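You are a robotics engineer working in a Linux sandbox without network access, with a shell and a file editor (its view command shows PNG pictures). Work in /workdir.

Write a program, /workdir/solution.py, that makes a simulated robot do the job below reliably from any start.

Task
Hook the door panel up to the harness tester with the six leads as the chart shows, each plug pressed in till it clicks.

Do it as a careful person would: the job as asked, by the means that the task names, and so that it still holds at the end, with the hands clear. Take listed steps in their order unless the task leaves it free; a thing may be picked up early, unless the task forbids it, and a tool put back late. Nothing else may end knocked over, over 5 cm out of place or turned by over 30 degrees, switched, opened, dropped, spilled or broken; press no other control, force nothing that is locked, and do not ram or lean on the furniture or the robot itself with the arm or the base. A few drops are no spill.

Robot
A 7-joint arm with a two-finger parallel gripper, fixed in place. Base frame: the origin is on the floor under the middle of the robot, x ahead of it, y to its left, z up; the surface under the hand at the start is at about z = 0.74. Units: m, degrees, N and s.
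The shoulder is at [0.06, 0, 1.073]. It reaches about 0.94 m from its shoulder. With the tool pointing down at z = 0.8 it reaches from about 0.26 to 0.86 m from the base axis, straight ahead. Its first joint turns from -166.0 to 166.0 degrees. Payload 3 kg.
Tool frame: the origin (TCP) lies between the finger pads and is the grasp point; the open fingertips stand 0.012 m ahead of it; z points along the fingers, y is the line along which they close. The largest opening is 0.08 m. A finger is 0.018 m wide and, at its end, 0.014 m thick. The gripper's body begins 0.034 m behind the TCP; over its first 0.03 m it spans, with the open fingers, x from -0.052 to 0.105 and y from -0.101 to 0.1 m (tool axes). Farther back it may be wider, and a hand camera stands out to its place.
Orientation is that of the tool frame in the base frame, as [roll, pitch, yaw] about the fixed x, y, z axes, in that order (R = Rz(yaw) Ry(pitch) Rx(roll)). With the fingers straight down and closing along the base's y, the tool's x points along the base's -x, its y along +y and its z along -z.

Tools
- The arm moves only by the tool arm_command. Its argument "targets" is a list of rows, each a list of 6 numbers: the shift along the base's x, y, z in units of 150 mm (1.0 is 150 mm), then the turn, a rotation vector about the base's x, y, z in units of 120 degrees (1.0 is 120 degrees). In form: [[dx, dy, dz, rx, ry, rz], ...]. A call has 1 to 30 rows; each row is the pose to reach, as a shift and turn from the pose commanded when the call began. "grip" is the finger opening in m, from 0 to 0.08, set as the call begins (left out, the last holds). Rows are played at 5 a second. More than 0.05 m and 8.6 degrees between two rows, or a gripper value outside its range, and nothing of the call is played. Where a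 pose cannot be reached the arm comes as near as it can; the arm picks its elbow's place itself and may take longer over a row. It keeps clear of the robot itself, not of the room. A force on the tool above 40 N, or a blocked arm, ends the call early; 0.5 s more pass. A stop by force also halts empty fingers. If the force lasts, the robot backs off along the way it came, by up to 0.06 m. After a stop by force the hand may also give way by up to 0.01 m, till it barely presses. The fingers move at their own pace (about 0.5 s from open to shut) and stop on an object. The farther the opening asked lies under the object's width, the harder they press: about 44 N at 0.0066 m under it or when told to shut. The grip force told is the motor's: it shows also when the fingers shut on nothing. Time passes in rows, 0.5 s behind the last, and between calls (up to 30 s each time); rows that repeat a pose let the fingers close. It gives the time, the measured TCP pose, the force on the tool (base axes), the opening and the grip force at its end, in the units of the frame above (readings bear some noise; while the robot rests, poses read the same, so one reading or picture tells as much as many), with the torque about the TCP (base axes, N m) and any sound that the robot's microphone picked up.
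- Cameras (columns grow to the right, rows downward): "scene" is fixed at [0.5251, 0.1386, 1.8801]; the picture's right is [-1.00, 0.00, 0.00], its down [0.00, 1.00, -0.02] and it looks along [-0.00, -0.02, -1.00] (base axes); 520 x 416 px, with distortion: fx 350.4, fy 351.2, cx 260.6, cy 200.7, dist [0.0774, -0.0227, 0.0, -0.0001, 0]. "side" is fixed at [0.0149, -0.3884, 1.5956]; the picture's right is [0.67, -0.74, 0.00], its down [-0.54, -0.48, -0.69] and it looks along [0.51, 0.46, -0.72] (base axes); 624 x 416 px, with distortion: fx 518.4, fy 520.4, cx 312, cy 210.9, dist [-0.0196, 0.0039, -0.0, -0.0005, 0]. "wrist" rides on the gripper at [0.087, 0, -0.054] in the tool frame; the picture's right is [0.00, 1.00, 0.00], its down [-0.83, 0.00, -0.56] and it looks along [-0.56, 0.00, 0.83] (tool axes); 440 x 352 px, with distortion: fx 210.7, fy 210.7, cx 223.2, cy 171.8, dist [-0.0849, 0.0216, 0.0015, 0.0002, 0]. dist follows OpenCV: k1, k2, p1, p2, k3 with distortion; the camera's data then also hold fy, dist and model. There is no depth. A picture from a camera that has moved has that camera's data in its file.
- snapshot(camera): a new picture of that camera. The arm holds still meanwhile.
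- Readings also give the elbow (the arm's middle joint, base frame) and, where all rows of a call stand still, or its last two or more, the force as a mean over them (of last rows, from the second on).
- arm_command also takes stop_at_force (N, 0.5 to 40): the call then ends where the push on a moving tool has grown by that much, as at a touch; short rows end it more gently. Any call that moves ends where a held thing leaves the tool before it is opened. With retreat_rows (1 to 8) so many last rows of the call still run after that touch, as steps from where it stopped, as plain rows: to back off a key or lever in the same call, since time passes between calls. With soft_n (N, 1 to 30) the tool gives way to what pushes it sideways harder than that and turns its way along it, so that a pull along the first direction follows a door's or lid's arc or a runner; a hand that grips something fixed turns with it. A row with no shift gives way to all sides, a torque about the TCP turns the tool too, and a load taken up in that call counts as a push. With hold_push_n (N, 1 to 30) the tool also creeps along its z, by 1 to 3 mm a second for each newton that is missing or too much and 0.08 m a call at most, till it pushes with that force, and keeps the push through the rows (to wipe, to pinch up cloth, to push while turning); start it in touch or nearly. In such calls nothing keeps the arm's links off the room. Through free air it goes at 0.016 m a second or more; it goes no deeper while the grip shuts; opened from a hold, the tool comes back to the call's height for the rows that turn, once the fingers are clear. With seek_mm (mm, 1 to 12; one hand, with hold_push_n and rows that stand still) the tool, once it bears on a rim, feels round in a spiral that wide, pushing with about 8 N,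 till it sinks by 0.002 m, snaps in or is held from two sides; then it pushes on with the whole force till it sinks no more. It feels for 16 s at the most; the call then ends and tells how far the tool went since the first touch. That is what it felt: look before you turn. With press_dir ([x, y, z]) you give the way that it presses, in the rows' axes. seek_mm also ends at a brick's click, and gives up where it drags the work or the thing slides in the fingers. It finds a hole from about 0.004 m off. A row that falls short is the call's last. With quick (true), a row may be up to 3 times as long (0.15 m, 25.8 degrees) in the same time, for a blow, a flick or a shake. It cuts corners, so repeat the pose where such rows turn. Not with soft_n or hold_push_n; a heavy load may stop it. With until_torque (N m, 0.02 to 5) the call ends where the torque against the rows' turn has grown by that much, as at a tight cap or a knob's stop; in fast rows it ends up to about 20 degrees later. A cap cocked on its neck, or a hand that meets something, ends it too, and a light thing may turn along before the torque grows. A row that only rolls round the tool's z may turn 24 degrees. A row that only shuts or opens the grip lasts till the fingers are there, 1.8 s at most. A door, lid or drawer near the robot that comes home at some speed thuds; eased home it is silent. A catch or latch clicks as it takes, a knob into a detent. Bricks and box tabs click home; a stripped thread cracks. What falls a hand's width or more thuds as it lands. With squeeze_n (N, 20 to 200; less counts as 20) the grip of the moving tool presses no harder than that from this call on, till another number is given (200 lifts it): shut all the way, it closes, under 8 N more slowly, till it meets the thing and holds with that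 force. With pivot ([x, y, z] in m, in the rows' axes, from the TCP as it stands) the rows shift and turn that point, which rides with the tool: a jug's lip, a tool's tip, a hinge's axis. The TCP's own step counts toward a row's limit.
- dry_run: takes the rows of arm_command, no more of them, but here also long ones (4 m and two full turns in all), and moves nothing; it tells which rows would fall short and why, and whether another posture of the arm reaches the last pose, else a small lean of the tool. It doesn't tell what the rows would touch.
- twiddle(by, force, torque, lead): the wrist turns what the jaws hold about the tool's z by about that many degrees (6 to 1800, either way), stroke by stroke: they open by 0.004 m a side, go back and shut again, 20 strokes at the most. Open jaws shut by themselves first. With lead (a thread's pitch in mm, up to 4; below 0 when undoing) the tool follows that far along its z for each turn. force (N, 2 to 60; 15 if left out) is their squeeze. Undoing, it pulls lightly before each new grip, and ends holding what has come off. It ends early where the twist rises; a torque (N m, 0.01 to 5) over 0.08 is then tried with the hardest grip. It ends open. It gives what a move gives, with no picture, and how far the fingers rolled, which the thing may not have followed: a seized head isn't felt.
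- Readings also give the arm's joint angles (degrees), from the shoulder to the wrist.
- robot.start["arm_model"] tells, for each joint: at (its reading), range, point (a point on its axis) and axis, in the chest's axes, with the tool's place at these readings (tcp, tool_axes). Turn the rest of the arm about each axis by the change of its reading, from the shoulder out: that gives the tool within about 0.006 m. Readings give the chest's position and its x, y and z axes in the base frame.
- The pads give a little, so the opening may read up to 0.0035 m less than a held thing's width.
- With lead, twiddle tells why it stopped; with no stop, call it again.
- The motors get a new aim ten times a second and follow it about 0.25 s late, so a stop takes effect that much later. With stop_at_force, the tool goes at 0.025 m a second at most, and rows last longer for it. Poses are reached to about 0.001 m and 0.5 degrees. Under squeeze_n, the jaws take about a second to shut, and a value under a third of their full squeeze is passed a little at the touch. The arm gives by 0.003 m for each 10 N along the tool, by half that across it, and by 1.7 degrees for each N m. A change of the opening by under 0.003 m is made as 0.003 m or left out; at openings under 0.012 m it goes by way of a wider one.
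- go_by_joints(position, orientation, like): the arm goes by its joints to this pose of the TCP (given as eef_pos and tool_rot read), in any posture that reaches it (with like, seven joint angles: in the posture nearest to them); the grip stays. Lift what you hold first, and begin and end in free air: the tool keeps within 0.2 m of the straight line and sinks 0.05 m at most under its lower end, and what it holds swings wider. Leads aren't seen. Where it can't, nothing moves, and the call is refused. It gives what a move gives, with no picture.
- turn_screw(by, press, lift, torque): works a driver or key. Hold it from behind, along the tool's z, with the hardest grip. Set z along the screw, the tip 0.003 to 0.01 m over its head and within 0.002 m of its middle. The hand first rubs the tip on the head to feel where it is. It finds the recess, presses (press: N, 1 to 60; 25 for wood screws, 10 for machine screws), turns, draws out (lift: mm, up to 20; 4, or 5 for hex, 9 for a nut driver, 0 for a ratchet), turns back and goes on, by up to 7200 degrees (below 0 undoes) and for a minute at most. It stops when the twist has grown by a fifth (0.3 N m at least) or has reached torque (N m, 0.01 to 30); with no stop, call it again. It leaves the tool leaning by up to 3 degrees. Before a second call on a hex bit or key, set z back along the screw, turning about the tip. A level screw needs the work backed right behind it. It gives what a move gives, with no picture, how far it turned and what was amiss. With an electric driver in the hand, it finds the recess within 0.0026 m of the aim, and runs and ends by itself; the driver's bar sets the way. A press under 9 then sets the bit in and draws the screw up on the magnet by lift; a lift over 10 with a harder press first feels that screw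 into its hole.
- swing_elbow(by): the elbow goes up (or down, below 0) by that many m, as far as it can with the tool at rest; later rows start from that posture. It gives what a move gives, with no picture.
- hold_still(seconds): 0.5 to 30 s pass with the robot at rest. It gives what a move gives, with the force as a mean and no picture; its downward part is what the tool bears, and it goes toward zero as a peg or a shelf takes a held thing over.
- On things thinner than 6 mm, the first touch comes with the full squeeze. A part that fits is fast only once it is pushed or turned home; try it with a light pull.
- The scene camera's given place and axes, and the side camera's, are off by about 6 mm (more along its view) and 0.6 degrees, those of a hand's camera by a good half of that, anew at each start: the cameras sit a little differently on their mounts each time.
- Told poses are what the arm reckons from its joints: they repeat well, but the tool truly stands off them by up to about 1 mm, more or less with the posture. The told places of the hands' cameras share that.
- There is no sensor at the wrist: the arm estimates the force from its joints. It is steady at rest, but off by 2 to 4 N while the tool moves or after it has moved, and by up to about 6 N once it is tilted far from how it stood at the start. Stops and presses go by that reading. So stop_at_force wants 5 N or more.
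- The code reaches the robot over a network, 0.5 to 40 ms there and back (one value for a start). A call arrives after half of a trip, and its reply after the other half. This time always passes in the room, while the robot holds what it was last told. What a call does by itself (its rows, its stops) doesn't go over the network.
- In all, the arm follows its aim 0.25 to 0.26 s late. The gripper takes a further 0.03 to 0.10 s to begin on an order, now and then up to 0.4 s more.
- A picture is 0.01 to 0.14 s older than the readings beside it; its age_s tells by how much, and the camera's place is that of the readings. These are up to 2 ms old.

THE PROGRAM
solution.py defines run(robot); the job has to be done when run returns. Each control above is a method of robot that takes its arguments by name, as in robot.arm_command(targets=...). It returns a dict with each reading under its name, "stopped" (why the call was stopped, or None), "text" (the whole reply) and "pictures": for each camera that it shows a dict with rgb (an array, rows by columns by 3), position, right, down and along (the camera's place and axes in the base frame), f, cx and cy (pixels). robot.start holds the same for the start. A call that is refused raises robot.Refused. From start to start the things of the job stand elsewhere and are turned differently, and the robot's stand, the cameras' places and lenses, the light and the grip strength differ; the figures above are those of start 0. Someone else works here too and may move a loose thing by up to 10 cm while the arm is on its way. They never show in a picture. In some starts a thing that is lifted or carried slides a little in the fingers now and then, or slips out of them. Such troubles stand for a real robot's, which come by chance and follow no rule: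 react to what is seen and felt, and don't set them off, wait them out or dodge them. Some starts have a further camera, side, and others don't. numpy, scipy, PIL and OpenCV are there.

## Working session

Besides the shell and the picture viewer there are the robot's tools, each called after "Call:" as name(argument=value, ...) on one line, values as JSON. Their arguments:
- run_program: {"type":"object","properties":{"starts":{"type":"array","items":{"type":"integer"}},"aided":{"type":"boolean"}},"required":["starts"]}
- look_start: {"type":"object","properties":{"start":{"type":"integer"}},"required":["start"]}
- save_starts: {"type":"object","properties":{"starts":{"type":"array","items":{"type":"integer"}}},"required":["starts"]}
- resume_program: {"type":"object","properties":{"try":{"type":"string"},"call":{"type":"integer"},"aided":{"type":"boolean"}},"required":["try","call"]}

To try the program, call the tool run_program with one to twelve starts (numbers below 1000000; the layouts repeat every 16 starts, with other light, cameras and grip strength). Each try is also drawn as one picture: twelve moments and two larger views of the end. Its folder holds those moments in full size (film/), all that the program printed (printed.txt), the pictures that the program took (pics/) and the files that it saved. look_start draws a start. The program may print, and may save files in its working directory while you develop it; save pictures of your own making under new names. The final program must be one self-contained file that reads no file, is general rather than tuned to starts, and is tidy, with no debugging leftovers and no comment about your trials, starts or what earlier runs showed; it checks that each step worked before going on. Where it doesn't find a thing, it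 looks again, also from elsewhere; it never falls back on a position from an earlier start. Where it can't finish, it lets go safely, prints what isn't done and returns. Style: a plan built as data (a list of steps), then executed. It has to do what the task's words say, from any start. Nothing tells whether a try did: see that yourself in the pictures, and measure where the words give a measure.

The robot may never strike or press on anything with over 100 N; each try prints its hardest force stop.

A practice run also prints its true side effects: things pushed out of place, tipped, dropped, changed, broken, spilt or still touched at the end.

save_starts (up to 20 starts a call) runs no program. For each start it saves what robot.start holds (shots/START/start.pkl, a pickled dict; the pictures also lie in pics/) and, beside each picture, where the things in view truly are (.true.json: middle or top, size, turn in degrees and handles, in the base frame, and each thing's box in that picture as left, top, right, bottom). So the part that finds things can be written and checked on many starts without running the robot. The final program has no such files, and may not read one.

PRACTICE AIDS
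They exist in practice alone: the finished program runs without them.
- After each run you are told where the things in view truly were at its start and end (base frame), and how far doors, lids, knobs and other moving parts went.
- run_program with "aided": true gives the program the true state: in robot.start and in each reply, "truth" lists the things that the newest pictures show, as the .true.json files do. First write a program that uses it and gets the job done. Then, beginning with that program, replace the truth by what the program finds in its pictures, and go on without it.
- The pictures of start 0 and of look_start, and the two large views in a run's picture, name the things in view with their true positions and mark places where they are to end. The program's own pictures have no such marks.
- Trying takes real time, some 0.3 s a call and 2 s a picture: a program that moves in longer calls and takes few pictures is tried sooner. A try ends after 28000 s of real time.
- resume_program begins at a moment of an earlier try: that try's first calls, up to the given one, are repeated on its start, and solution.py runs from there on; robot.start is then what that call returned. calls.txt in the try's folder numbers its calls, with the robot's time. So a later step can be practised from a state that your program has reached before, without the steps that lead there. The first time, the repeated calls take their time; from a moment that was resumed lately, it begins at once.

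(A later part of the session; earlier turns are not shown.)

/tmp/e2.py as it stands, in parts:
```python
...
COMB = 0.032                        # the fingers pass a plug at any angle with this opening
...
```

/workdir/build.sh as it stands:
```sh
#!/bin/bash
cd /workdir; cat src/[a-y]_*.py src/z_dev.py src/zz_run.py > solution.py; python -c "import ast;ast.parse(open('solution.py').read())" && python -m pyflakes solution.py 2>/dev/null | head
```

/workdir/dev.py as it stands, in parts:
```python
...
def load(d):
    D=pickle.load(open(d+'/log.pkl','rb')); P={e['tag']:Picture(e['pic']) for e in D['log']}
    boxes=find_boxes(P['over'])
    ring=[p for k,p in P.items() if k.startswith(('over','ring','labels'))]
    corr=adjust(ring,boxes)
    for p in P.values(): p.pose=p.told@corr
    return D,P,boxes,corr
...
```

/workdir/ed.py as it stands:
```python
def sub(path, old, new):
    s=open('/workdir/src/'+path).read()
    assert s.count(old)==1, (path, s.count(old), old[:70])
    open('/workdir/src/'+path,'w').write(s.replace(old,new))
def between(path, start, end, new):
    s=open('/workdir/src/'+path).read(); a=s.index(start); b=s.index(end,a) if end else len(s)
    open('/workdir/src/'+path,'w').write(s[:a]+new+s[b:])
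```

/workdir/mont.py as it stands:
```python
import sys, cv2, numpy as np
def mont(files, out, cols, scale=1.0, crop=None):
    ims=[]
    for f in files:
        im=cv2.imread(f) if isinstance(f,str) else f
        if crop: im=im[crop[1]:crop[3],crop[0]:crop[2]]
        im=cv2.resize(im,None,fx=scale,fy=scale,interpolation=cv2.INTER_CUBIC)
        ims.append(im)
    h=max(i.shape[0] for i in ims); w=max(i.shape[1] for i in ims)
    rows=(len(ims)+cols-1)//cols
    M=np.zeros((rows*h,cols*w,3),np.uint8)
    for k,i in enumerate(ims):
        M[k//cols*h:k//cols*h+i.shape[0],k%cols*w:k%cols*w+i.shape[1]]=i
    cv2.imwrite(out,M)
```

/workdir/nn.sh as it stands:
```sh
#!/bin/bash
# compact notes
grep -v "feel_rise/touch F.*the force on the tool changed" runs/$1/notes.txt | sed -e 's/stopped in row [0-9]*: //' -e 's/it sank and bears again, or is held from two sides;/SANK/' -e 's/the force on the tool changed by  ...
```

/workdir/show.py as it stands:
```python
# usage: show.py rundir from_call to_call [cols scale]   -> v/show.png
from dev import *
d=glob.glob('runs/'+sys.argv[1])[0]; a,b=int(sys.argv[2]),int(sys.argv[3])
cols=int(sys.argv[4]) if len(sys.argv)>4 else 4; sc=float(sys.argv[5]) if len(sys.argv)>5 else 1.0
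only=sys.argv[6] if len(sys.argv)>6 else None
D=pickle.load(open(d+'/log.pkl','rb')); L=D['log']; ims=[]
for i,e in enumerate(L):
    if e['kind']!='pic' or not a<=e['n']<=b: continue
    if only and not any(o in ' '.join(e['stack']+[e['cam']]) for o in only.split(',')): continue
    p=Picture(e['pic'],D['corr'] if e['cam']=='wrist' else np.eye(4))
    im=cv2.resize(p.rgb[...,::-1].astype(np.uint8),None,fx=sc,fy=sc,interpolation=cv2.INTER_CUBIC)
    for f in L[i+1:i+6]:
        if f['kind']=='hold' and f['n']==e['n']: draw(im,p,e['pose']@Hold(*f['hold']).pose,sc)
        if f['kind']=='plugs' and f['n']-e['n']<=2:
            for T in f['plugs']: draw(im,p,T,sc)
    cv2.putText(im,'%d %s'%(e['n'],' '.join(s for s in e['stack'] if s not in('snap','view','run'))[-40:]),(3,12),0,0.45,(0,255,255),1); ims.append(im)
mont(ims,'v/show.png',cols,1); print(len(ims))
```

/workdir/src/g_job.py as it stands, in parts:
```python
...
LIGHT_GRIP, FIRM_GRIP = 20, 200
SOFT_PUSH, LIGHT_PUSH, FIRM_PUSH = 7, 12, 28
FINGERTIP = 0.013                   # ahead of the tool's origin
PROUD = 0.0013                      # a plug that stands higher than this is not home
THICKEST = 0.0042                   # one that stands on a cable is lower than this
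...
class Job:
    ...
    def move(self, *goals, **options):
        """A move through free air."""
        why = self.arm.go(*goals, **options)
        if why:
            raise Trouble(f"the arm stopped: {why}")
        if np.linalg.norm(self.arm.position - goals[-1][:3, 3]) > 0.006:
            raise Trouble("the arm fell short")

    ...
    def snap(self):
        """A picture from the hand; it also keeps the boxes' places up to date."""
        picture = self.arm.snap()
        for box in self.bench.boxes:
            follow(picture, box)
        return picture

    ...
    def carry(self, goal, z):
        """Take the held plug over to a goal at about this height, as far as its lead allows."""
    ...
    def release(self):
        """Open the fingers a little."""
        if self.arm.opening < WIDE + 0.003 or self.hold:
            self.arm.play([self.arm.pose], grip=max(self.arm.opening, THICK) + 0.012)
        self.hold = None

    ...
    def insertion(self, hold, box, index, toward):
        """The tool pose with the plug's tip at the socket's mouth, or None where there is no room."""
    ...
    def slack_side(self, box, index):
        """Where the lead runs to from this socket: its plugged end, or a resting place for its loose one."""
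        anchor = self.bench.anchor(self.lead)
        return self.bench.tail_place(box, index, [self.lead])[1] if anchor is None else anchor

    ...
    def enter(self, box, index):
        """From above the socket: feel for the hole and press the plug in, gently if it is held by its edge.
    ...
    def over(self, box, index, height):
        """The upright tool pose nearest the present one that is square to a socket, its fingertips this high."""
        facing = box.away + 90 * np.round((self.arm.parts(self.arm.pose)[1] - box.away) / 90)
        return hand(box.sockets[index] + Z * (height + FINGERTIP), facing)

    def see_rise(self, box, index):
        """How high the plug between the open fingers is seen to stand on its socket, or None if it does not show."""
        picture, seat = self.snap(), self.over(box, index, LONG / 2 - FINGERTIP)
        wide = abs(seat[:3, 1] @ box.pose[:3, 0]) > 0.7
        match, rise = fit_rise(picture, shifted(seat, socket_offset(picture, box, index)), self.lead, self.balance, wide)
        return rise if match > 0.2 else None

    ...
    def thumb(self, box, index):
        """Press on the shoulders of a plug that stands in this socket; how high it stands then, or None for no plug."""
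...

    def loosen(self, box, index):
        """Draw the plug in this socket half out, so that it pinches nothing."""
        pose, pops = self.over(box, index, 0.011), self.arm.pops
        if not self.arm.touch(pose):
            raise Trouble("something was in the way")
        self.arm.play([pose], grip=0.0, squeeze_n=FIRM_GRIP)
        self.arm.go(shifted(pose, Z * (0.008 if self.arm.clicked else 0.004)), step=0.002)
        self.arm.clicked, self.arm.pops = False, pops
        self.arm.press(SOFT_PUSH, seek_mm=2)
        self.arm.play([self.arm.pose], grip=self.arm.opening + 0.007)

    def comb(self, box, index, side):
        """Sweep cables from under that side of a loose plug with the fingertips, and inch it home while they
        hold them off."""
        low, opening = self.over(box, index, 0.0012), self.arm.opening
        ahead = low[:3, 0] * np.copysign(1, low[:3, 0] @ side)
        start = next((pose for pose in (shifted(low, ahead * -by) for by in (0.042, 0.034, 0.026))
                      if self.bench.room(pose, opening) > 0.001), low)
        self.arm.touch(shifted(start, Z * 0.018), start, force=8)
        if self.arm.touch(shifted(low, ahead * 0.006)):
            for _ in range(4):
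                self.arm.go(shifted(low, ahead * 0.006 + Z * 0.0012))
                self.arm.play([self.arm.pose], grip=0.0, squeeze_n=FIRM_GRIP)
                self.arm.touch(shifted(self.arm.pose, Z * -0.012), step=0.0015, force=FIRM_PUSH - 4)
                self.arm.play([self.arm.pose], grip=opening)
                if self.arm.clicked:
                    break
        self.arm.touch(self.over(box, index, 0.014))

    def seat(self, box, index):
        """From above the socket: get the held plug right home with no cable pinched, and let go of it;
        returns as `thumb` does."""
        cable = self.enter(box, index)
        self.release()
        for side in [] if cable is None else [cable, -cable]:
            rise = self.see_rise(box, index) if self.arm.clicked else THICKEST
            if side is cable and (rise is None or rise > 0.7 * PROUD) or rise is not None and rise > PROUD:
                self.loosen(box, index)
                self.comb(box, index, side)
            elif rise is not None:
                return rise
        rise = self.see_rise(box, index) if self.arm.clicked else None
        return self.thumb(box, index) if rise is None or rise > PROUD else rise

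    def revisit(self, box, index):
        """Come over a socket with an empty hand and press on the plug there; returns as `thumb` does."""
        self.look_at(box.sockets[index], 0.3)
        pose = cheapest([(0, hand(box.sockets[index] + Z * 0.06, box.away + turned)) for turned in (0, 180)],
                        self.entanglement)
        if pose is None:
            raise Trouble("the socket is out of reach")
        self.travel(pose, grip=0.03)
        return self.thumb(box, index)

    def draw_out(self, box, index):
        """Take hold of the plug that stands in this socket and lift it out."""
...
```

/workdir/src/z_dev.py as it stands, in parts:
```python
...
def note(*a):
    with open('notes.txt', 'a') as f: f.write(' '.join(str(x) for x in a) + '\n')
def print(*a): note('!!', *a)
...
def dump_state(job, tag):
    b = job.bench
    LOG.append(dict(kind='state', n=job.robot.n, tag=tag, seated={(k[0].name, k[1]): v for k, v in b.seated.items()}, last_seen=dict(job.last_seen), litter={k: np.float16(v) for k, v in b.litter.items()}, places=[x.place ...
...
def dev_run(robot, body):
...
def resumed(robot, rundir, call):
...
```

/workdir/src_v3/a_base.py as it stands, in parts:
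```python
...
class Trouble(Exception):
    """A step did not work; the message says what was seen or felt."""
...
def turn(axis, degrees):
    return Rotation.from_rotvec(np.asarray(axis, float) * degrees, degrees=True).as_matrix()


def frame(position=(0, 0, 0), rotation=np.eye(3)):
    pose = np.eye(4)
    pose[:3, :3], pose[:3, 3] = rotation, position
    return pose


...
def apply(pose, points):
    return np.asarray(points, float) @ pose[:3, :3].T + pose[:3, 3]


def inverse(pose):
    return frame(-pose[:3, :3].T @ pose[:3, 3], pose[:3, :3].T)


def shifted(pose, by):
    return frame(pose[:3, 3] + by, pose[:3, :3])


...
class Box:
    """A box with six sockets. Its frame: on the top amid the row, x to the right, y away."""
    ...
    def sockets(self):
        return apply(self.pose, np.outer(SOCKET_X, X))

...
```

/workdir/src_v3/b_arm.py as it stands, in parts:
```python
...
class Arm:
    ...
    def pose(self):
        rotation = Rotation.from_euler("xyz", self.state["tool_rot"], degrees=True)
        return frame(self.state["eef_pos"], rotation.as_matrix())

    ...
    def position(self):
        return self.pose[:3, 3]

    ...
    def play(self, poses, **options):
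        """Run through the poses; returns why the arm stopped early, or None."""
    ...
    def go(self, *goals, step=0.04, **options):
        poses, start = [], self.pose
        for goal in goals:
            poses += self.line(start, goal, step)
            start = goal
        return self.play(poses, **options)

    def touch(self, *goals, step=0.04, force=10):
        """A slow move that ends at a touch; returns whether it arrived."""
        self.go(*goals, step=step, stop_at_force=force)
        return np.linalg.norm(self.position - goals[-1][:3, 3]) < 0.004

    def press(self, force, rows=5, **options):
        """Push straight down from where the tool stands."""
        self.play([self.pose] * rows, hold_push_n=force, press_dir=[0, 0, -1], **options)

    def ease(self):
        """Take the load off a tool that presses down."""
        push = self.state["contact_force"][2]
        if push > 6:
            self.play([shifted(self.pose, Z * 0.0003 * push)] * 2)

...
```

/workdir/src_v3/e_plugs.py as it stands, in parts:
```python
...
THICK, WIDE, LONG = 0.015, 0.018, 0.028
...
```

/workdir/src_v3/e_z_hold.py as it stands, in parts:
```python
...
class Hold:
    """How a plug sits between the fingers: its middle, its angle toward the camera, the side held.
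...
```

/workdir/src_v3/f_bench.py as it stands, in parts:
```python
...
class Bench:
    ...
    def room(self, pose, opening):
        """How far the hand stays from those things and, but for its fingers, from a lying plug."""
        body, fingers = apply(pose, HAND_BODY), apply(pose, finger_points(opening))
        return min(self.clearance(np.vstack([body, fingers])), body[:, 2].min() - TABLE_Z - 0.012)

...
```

View /workdir/v/show.png

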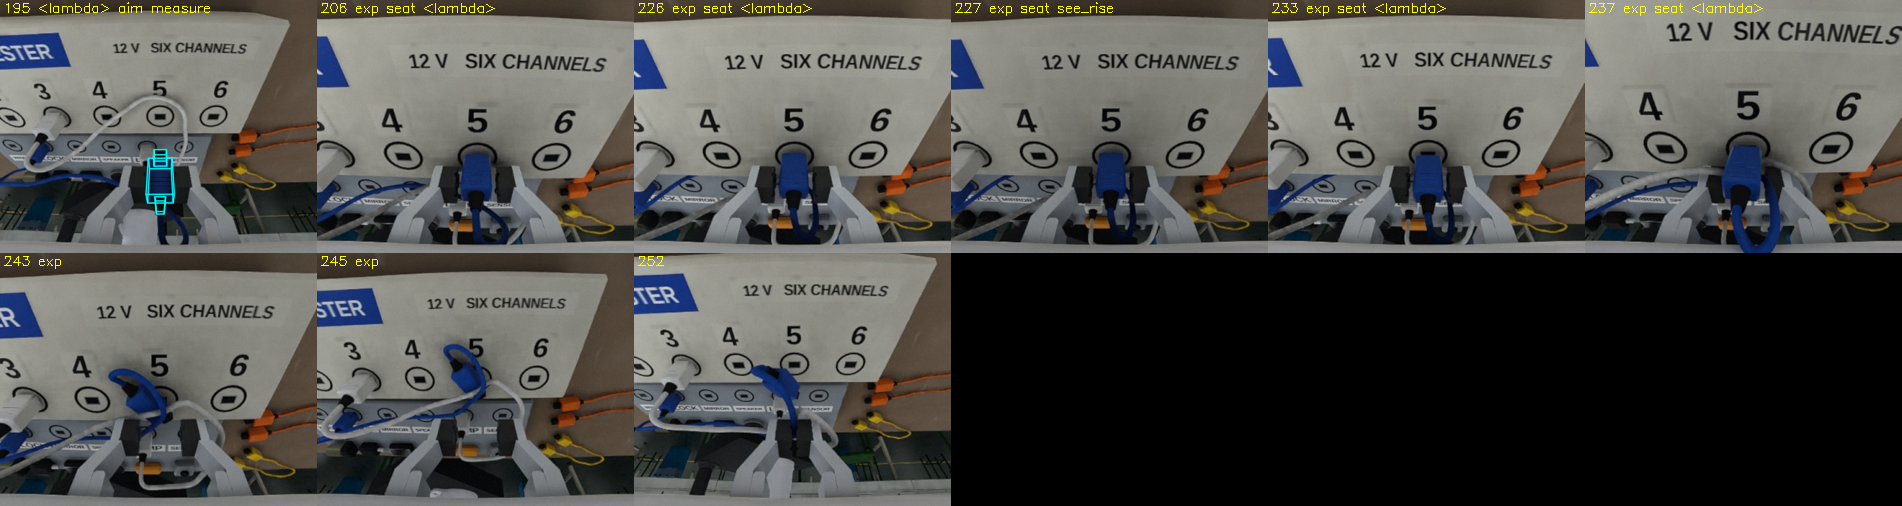

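```bash
cd /workdir && cat > t_loc.py <<'E'
from dev import *
D=pickle.load(open('runs/'+sys.argv[1]+'/log.pkl','rb')); b=Box('',*D['bench'][sys.argv[2]=='P']); F=frame(b.sockets[int(sys.argv[3])-1],b.pose[:3,:3])
for e in D['log']:
    if e['kind']=='move' and int(sys.argv[4])<=e['n']<=int(sys.argv[5]):
        R=e['r']; p=apply(inverse(F),R['eef_pos'])*1000-(0,0,13)
        print(e['n'],'/'.join(e['stack'][-2:]),np.round(p,1),'F',np.round(np.array(R['contact_force'])@F[:3,:3]),'op %.1f'%(R['opening']*1000),R.get('heard',''),(R['stopped'] or '')[:30])
E
python t_loc.py 028_start22 T 5 197 238
```

```text
197 enter/touch [ 0.2 41.7 24. ] F [ 1.  1. -0.] op 17.3  
198 enter/touch [-0.2 10.  23.6] F [ 1.  1. -1.] op 17.3  
199 seat/enter [-0.1 11.8 13.4] F [1. 0. 1.] op 17.3  stopped in row 5: it sank and 
200 seat/release [-0.1 11.8 13.3] F [ 1. -0.  1.] op 29.3  
201 loosen/touch [ 0.6  0.8 11.1] F [0. 1. 1.] op 29.3  
202 seat/loosen [-0.5 -0.2 11.3] F [-1.  1.  3.] op 18.0  
203 seat/loosen [-0.3 -0.1 11.7] F [-0.  3. -7.] op 18.0  
204 seat/loosen [-0.3 -0.8 11.8] F [ 1. -0.  0.] op 18.0  stopped in row 5: it sank and 
205 seat/loosen [-0.3 -0.7 12. ] F [1. 1. 0.] op 25.0  
207 comb/touch [-0.1 42.2  1.5] F [ 1. -1.  1.] op 25.0  
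208 comb/touch [ 0.5 -3.5  2.7] F [1. 5. 3.] op 25.0  
209 seat/comb [-0.4 -7.8  2.7] F [2. 2. 4.] op 25.0  
210 seat/comb [-0.6 -7.8  2.8] F [1. 2. 6.] op 18.0  
211 comb/touch [-0.5 -7.8  2.4] F [0. 0. 3.] op 18.0  stopped in row 9: the force on
212 seat/comb [-0.4 -8.6  2. ] F [2. 0. 1.] op 25.0  
213 seat/comb [-0.  -6.2  2.9] F [ 2. -2.  2.] op 25.0  
214 seat/comb [-0.3 -6.1  2.8] F [0. 0. 2.] op 18.0  
215 comb/touch [-0.2 -6.1  2.8] F [ 1. -1.  3.] op 18.0  stopped in row 9: the force on
216 seat/comb [-0.  -6.2  2.3] F [1. 0. 1.] op 25.0  
217 seat/comb [-0.1 -6.2  2.7] F [1. 0. 1.] op 25.0  
218 seat/comb [-0.2 -6.1  2.4] F [1. 0. 2.] op 18.0  
219 comb/touch [-0.2 -6.1  2.2] F [1. 1. 2.] op 18.0  stopped in row 9: the force on
220 seat/comb [-0.2 -6.2  1.6] F [ 1. -0.  2.] op 25.0  
221 seat/comb [ 0.9 -5.3  2.3] F [ 1. -1.  1.] op 25.0  
222 seat/comb [-0.4 -5.3  2.9] F [-1. -0.  2.] op 18.0  
223 comb/touch [-0.3 -5.2  1.8] F [1. 0. 2.] op 18.0 snap stopped in row 9: the force on
224 seat/comb [ 0.8 -5.3  1.4] F [1. 0. 1.] op 25.0  
225 comb/touch [-0.2 -0.1 13.7] F [ 0. -1. -0.] op 25.0  
228 loosen/touch [-0.3 -0.4 11.1] F [-0. -0.  1.] op 25.0  
229 seat/loosen [-0.2 -0.3 11.1] F [-0. -3.  1.] op 18.0  
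230 seat/loosen [ 0.1 -0.1 18.8] F [ 0. -5.  0.] op 18.0 pop 
231 seat/loosen [ 0.  -0.8 14.6] F [ 1. -0. -1.] op 18.0  stopped in row 5: it sank and 
232 seat/loosen [ 0.  -0.8 14.6] F [1. 0. 0.] op 25.0  
234 comb/touch [ -0.1 -41.8   1.3] F [-0.  0.  0.] op 25.0  
235 comb/touch [  0.6 -20.8   1.1] F [0. 0. 0.] op 25.0  stopped in row 2: the force on
236 comb/touch [ -2.1 -14.1   6.4] F [-0. -4.  1.] op 25.3  stopped in row 1: the force on
238 seat/thumb [ 1.7  1.7 40.6] F [-0. -1. -1.] op 24.5  
```

```bash
cd /workdir && cat > src/zz_run.py <<'E'
def exp(robot):
    job = resumed(robot, '023_start22', 192); arm = job.arm
    D = pickle.load(open('/workdir/runs/023_start22/log.pkl', 'rb'))
    h = [e for e in D['log'] if e['kind'] == 'hold' and e['n'] <= 192][-1]
    job.lead, job.hold = 'blue', Hold(*h['hold'])
    box, index = job.bench.tester, 4
    dump_state(job, ('blue', 'tester', 3))
    job.carry(shifted(job.insertion(job.hold, box, index, job.slack_side(box, index)), Z * 0.045), arm.position[2])
    job.enter(box, index); job.release()
    pose = job.over(box, index, 0.011)
    arm.touch(pose); arm.play([pose], grip=0.0, squeeze_n=FIRM_GRIP); z0 = arm.position[2]
    def step(dz, **k):
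        arm.state = robot.arm_command(targets=[[0, 0, dz / 150, 0, 0, 0]] * 3, **k)
        return '%.1f/%.0f%s' % ((arm.position[2] - z0) * 1000, arm.state['contact_force'][2], arm.state.get('heard', ''))
    note('up', [step(1) for _ in range(10)])
    note('down', [step(-1) for _ in range(13)])
    note('up', [step(1) for _ in range(9)])
    note('down', [step(-1) for _ in range(4)])
    job.release(); job.snap()
def run(robot): dev_run(robot, exp)
E
./build.sh
```

```text
(no output)
```

Call:
resume_program(try="023_start22", call=192, aided=true)

```text
start 22: the program ran to its end; ended at 481 s after 48 calls; force stops 0; side effects: hk white lead is still touched; picture: runs/029_start22/film.png
truly, at the start (base frame, m): red lead middle [0.045, 0.597, 0.744]; red plug middle [0.054, 0.485, 0.748], turned -73.0 degrees; red plug middle [0.098, 0.497, 0.748], turned -73.0 degrees; green lead middle [0.065, 0.584, 0.745]; green plug middle [0.162, 0.523, 0.747], turned -167.0 degrees; green plug middle [0.172, 0.564, 0.747], turned -57.0 degrees; white lead middle [0.318, 0.695, 0.743]; white plug middle [0.4, 0.619, 0.747], turned -106.0 degrees; white plug middle [0.422, 0.653, 0.747], turned 9.0 degrees; yellow lead middle [0.476, -0.031, 0.743]; yellow plug middle [0.434, 0.073, 0.747], turned -41.0 degrees; yellow plug middle [0.473, 0.081, 0.747], turned 15.0 degrees; orange lead middle [0.604, 0.092, 0.743]; orange plug middle [0.501, 0.136, 0.747], turned -13.0 degrees; orange plug middle [0.523, 0.169, 0.747], turned -71.0 degrees; blue lead middle [0.681, 0.154, 0.743]
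truly, at the end (base frame, m): red lead middle [0.045, 0.597, 0.744]; red plug middle [0.054, 0.485, 0.748], turned -73.0 degrees; red plug middle [0.098, 0.497, 0.748], turned -73.0 degrees; green lead middle [0.064, 0.584, 0.745]; green plug middle [0.162, 0.523, 0.747], turned -158.0 degrees; green plug middle [0.171, 0.565, 0.747], turned -50.0 degrees; white lead middle [0.446, 0.332, 0.824]; white plug middle [0.399, 0.408, 0.809], turned 46.0 degrees; white plug middle [0.409, 0.286, 0.783], turned 48.0 degrees; yellow lead middle [0.476, -0.031, 0.743]; yellow plug middle [0.434, 0.073, 0.747], turned -41.0 degrees; yellow plug middle [0.473, 0.081, 0.747], turned 15.0 degrees; orange lead middle [0.604, 0.092, 0.743]; orange plug middle [0.501, 0.136, 0.747], turned -13.0 degrees; orange plug middle [0.523, 0.169, 0.747], turned -71.0 degrees; blue lead middle [0.395, 0.355, 0.829]
```

```bash
cd /workdir; ./nn.sh 029_start22 300 | grep -v "call "
```

```text
keys ['stopped','text','clock','eef_pos','tool_rot','contact_force','torque','opening','finger_force','joint angles','elbow','chest position','chest axes','taken','truth','pictures','arm_model']
 hold@195 [-8.0,-0.0,11.9] 8 w1 ov89 guess [-8.0,12.0] 8 match 0.32 used 
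up ['0.0/0','0.0/-2','0.0/-4','0.1/-7','1.7/-5','1.8/-7','3.5/-9','3.5/-10','9.5/-0pop','10.3/1']
down ['10.3/2','9.5/2','8.8/3','7.9/4','7.7/6','6.1/6','6.1/8','5.6/9','5.1/11','5.1/12','4.6/14','4.3/16','4.3/17']
up ['4.3/17','4.3/14','4.3/12','4.3/10','4.3/8','4.3/5','4.3/3','4.3/0','4.3/-2']
down ['4.4/-2','4.4/0','4.4/3','4.4/5']
END seated 3 t 480 cpu 1
```

```bash
cd /workdir && cat > /tmp/e5.py <<'E'
from ed import *
between('g_job.py','    def loosen(self, box, index):','    def seat(self','''    def loosen(self, box, index):
        """Raise the plug in this socket just enough to pinch nothing."""
        pose, pops = self.over(box, index, 0.011), self.arm.pops
        if not self.arm.touch(pose):
            raise Trouble("something was in the way")
        self.arm.play([pose], grip=0.0, squeeze_n=FIRM_GRIP)
        start = self.arm.position[2]
        for _ in range(10):
            if self.arm.position[2] - start < 0.0013:
                self.arm.play([shifted(self.arm.pose, Z * 0.001)] * 2)
        if self.arm.position[2] - start > 0.003:
            self.arm.press(SOFT_PUSH, seek_mm=2)
        self.arm.ease()
        self.arm.clicked &= self.arm.pops == pops
        self.arm.pops = pops
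        self.arm.play([self.arm.pose], grip=COMB)

    def comb(self, box, index, side):
        """Sweep a cable from under that side of a raised plug with the fingertips, and inch the plug down
        while they hold the cable off."""
        low = self.over(box, index, 0.0012)
        ahead = low[:3, 0] * np.copysign(1, low[:3, 0] @ side)
        start = next((pose for pose in (shifted(low, ahead * -by) for by in (0.036, 0.028, 0.02))
                      if self.bench.room(pose, COMB) > 0.001), low)
        if self.arm.touch(shifted(start, Z * 0.015), start, shifted(low, ahead * 0.006), force=7):
            for opening in (WIDE + 0.005, WIDE + 0.005, COMB):
                self.arm.go(shifted(low, ahead * 0.006 + Z * 0.0012))
                self.arm.play([self.arm.pose], grip=0.0, squeeze_n=FIRM_GRIP)
                self.arm.touch(shifted(self.arm.pose, Z * -0.012), step=0.0015, force=FIRM_PUSH - 4)
                self.arm.play([self.arm.pose], grip=opening)
        self.arm.touch(shifted(self.arm.pose, Z * 0.013), self.over(box, index, 0.014))

''')
between('g_job.py','    def seat(self','    def revisit(self','''    def seat(self, box, index):
        """From above the socket: get the held plug right home with no cable pinched, and let go of it;
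        returns as `thumb` does."""
        cable = self.enter(box, index)
        self.release()
        rise = self.see_rise(box, index) if self.arm.clicked else None
        if cable is not None and (rise is None or rise > 0.7 * PROUD):
            self.loosen(box, index)
            self.comb(box, index, cable)
            rise = self.see_rise(box, index) if self.arm.clicked else None
        return self.thumb(box, index) if rise is None or rise > PROUD else rise

''')
sub('g_job.py','SOFT_PUSH, LIGHT_PUSH, FIRM_PUSH = 7, 12, 28','SOFT_PUSH, LIGHT_PUSH, FIRM_PUSH = 9, 12, 28')
sub('g_job.py','''PROUD = 0.0013 ''','''COMB = 0.034                        # with this opening the fingers pass a plug and a cable beside it
PROUD = 0.0013 ''')
sub('b_arm.py','''        """Take the load off a tool that presses down."""
        push = self.state["contact_force"][2]
        if push > 6:''','''        """Take the load off a tool that presses down or pulls up."""
        push = self.state["contact_force"][2]
        if abs(push) > 5:''')
E
python /tmp/e5.py; cat > src/zz_run.py <<'E'
def exp(robot):
    job = resumed(robot, '023_start22', 192); arm = job.arm
    D = pickle.load(open('/workdir/runs/023_start22/log.pkl', 'rb'))
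    h = [e for e in D['log'] if e['kind'] == 'hold' and e['n'] <= 192][-1]
    job.lead, job.hold = 'blue', Hold(*h['hold'])
    box = job.bench.tester
    dump_state(job, ('blue', 'tester', 3))
    aim = job.aim
    for k, (index, way) in enumerate(((4, box.pose[:3, 1] * -2), (4, turn(Z, 40) @ box.pose[:3, 1] * -2.2), (4, turn(Z, -35) @ box.pose[:3, 1] * -2.2))):
        job.entries.clear()
        job.carry(shifted(job.insertion(job.hold, box, index, job.slack_side(box, index)), Z * 0.045), arm.position[2])
        job.aim = lambda b, i: (aim(b, i)[0], way)
        note('rise', job.seat(box, index)); job.snap()
        job.move(job.over(box, index, 0.06)); job.snap()
        job.move(shifted(arm.pose, Z * -0.03)); job.draw_out(box, index)
def run(robot): dev_run(robot, exp)
E
./build.sh
```

```text
(no output)
```

Call:
resume_program(try="023_start22", call=192, aided=true)

```text
start 22: the program ran to its end; ended at 550 s after 88 calls; force stops 1, the hardest at 40 N; side effects: hk white lead is still touched; picture: runs/030_start22/film.png
truly, at the start (base frame, m): red lead middle [0.045, 0.597, 0.744]; red plug middle [0.054, 0.485, 0.748], turned -73.0 degrees; red plug middle [0.098, 0.497, 0.748], turned -73.0 degrees; green lead middle [0.065, 0.584, 0.745]; green plug middle [0.162, 0.523, 0.747], turned -167.0 degrees; green plug middle [0.172, 0.564, 0.747], turned -57.0 degrees; white lead middle [0.318, 0.695, 0.743]; white plug middle [0.4, 0.619, 0.747], turned -106.0 degrees; white plug middle [0.422, 0.653, 0.747], turned 9.0 degrees; yellow lead middle [0.476, -0.031, 0.743]; yellow plug middle [0.434, 0.073, 0.747], turned -41.0 degrees; yellow plug middle [0.473, 0.081, 0.747], turned 15.0 degrees; orange lead middle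 [0.604, 0.092, 0.743]; orange plug middle [0.501, 0.136, 0.747], turned -13.0 degrees; orange plug middle [0.523, 0.169, 0.747], turned -71.0 degrees; blue lead middle [0.681, 0.154, 0.743]
truly, at the end (base frame, m): red lead middle [0.045, 0.597, 0.744]; red plug middle [0.054, 0.485, 0.748], turned -73.0 degrees; red plug middle [0.098, 0.497, 0.748], turned -73.0 degrees; green lead middle [0.064, 0.584, 0.745]; green plug middle [0.162, 0.523, 0.747], turned -158.0 degrees; green plug middle [0.171, 0.565, 0.747], turned -50.0 degrees; white lead middle [0.432, 0.322, 0.847]; white plug middle [0.399, 0.408, 0.809], turned 46.0 degrees; white plug middle [0.409, 0.286, 0.783], turned 48.0 degrees; yellow lead middle [0.476, -0.031, 0.743]; yellow plug middle [0.434, 0.073, 0.747], turned -41.0 degrees; yellow plug middle [0.473, 0.081, 0.747], turned 15.0 degrees; orange lead middle [0.604, 0.092, 0.743]; orange plug middle [0.501, 0.136, 0.747], turned -13.0 degrees; orange plug middle [0.523, 0.169, 0.747], turned -71.0 degrees; blue lead middle [0.377, 0.351, 0.808]
```

```bash
cd /workdir; ./nn.sh 030_start22 | grep -v TOUCH; python t_loc.py 030_start22 T 5 197 228 | cut -c1-90; python show.py 030_start22 190 440 7 0.62 | tail -1
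```

```text
keys ['stopped','text','clock','eef_pos','tool_rot','contact_force','torque','opening','finger_force','joint angles','elbow','ches
 hold@195 [-8.1,-0.2,12.2] 8 w1 ov86 guess [-8.0,12.0] 8 match 0.32 used 
 call 199 exp/seat/enter F [1,0,1] SANK [0.7,-0.1,-10.7]
 call 206 exp/seat/loosen F [6,3,-6] 
 call 207 exp/seat/loosen F [7,3,-9] 
 call 208 exp/seat/loosen F [6,4,-10] 
 loosened@213 true
 combed@216 way -180 true
 call 218 exp/seat/thumb F [2,0,0] the held thing left the tool; the commanded pose is 
 felt@219 10.0
 call 220 exp/seat/thumb F [-2,-3,27] snap
 felt@223 0.5
rise 0.0004599571965105964
 call 232 exp/draw_out F [1,0,-1] pop
 drawn out@232
 hold@235 [0.5,-0.0,11.2] 7 w1 ov178 guess [-2.0,9.0] 10 match 0.33 used 
 call 239 exp/seat/enter F [0,-2,3] SANK snap [0.8,1.4,-4.4]
 looks@241 False match 0.35 rise 3.1 true
 loosened@249 true
 call 250 seat/comb/touch F [1,1,0] pop
 call 257 seat/comb/touch F [2,-1,0] the force on the tool passed its limit at 40 N (the 
 combed@264 way -140 true
 looks@265 False match 0.07 rise 2.9 true
 felt@268 None
rise None
 drawn out@277
!!!! Traceback (most recent call last):
 File "solution.py",line 1897,in dev_run
 try: body(spy)
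 ~~~~^^^^^
 File "solution.py",line 1927,in exp
 note('rise',job.seat(box,index)); job.snap()
 ~~~~~~~~^^^^^^^^^^^^
 File "solution.py",line 1665,in seat
 cable = self.enter(box,index)
 File "solution.py",line 1575,in enter
 pose,cable = self.aim(box,index)
 ~~~~~~~~^^^^^^^^^^^^
 File "solution.py",line 1926,in <lambda>
 job.aim = lambda b,i: (aim(b,i)[0],way)
 ~~~^^^^^^
 File "solution.py",line 1824,in wrapped
 try: r = f(self,*a,**k)
 ~^^^^^^^^^^^^^^^
 File "solution.py",line 1558,in aim
 picture = self.measure()
 File "solution.py",line 1824,in wrapped
 try: r = f(self,*a,**k)
 ~^^^^^^^^^^^^^^^
 File "solution.py",line 1353,in measure
 raise Trouble(f"the fingers stand at {self.arm.opening:.4f} m: the plug is askew or has slipped out")
<run_path>.Trouble: the fingers stand at 0.0000 m: the plug is askew or has slipped out

END seated 3 t 550 cpu 3
197 enter/touch [ 0.2 42.  24.1] F [ 0.  0. -1.] op 17.3  
198 enter/touch [-1.3 10.4 25.6] F [-1.  3.  2.] op 17.3  
199 seat/enter [-0.4 11.5 13.3] F [1. 0. 1.] op 17.3  stopped in row 5: it sank and 
200 seat/release [-0.5 11.4 13.3] F [ 1. -0.  0.] op 29.3  
201 loosen/touch [ 0.1  0.8 10.9] F [1. 1. 1.] op 29.3  
202 seat/loosen [-0.1  0.8 11.2] F [ 1.  4. -1.] op 18.0  
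203 seat/loosen [-0.1  0.6 11.2] F [ 1.  4. -0.] op 18.0  
204 seat/loosen [-0.1  0.7 11.2] F [ 1.  5. -3.] op 18.0  
205 seat/loosen [-0.1  0.6 11.2] F [ 1.  5. -5.] op 18.0  
206 seat/loosen [-0.2  0.6 11.9] F [ 2.  6. -6.] op 18.0  
207 seat/loosen [-0.3  0.6 12.4] F [ 2.  7. -9.] op 18.0  
208 seat/loosen [-0.4  0.6 12.4] F [  2.   7. -10.] op 18.0  
209 seat/loosen [-0.3  0.6 18.2] F [-1.  5. -1.] op 18.0  
210 seat/loosen [-0.3  0.7 13.3] F [-0. -4.  8.] op 18.0  
211 loosen/ease [-0.3  0.9 13.4] F [-0. -2.  3.] op 18.0  
212 seat/loosen [-0.4  0.8 13.5] F [0. 1. 0.] op 34.0  
214 comb/touch [-0.1  8.9  0.2] F [2. 3. 0.] op 34.0  stopped in row 4: the force on
215 comb/touch [-0.2 -0.7 13.5] F [ 1. -0.  1.] op 34.0  
217 seat/thumb [ 0.  -0.4 41.1] F [1. 0. 0.] op 34.0  
218 seat/thumb [-0.1 -0.2 41.3] F [ 1.  1. -0.] op 12.5  stopped in row 2: the held thi
219 feel_rise/touch [-0.2  0.6 38. ] F [-0. -0.  1.] op 12.5  stopped in row 7: the force 
220 seat/thumb [ 1.   2.5 27.5] F [ 1. -4. 27.] op 9.5 snap 
221 thumb/ease [ 1.1  1.6 27.8] F [1. 2. 8.] op 9.5  
222 seat/thumb [ 0.6  0.7 28.1] F [-0.  1.  2.] op 9.2  
223 feel_rise/touch [ 0.7  1.  28.5] F [0. 0. 1.] op 9.2  stopped in row 4: the force on
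224 seat/thumb [ 0.5 -0.4 31.4] F [ 1. -1. -1.] op 9.2  
225 thumb/release [ 0.4 -0.3 32.2] F [ 0. -1. -0.] op 27.2  
227 exp [-0.7  0.2 59.7] F [-0.  1. -1.] op 27.2  
13
```

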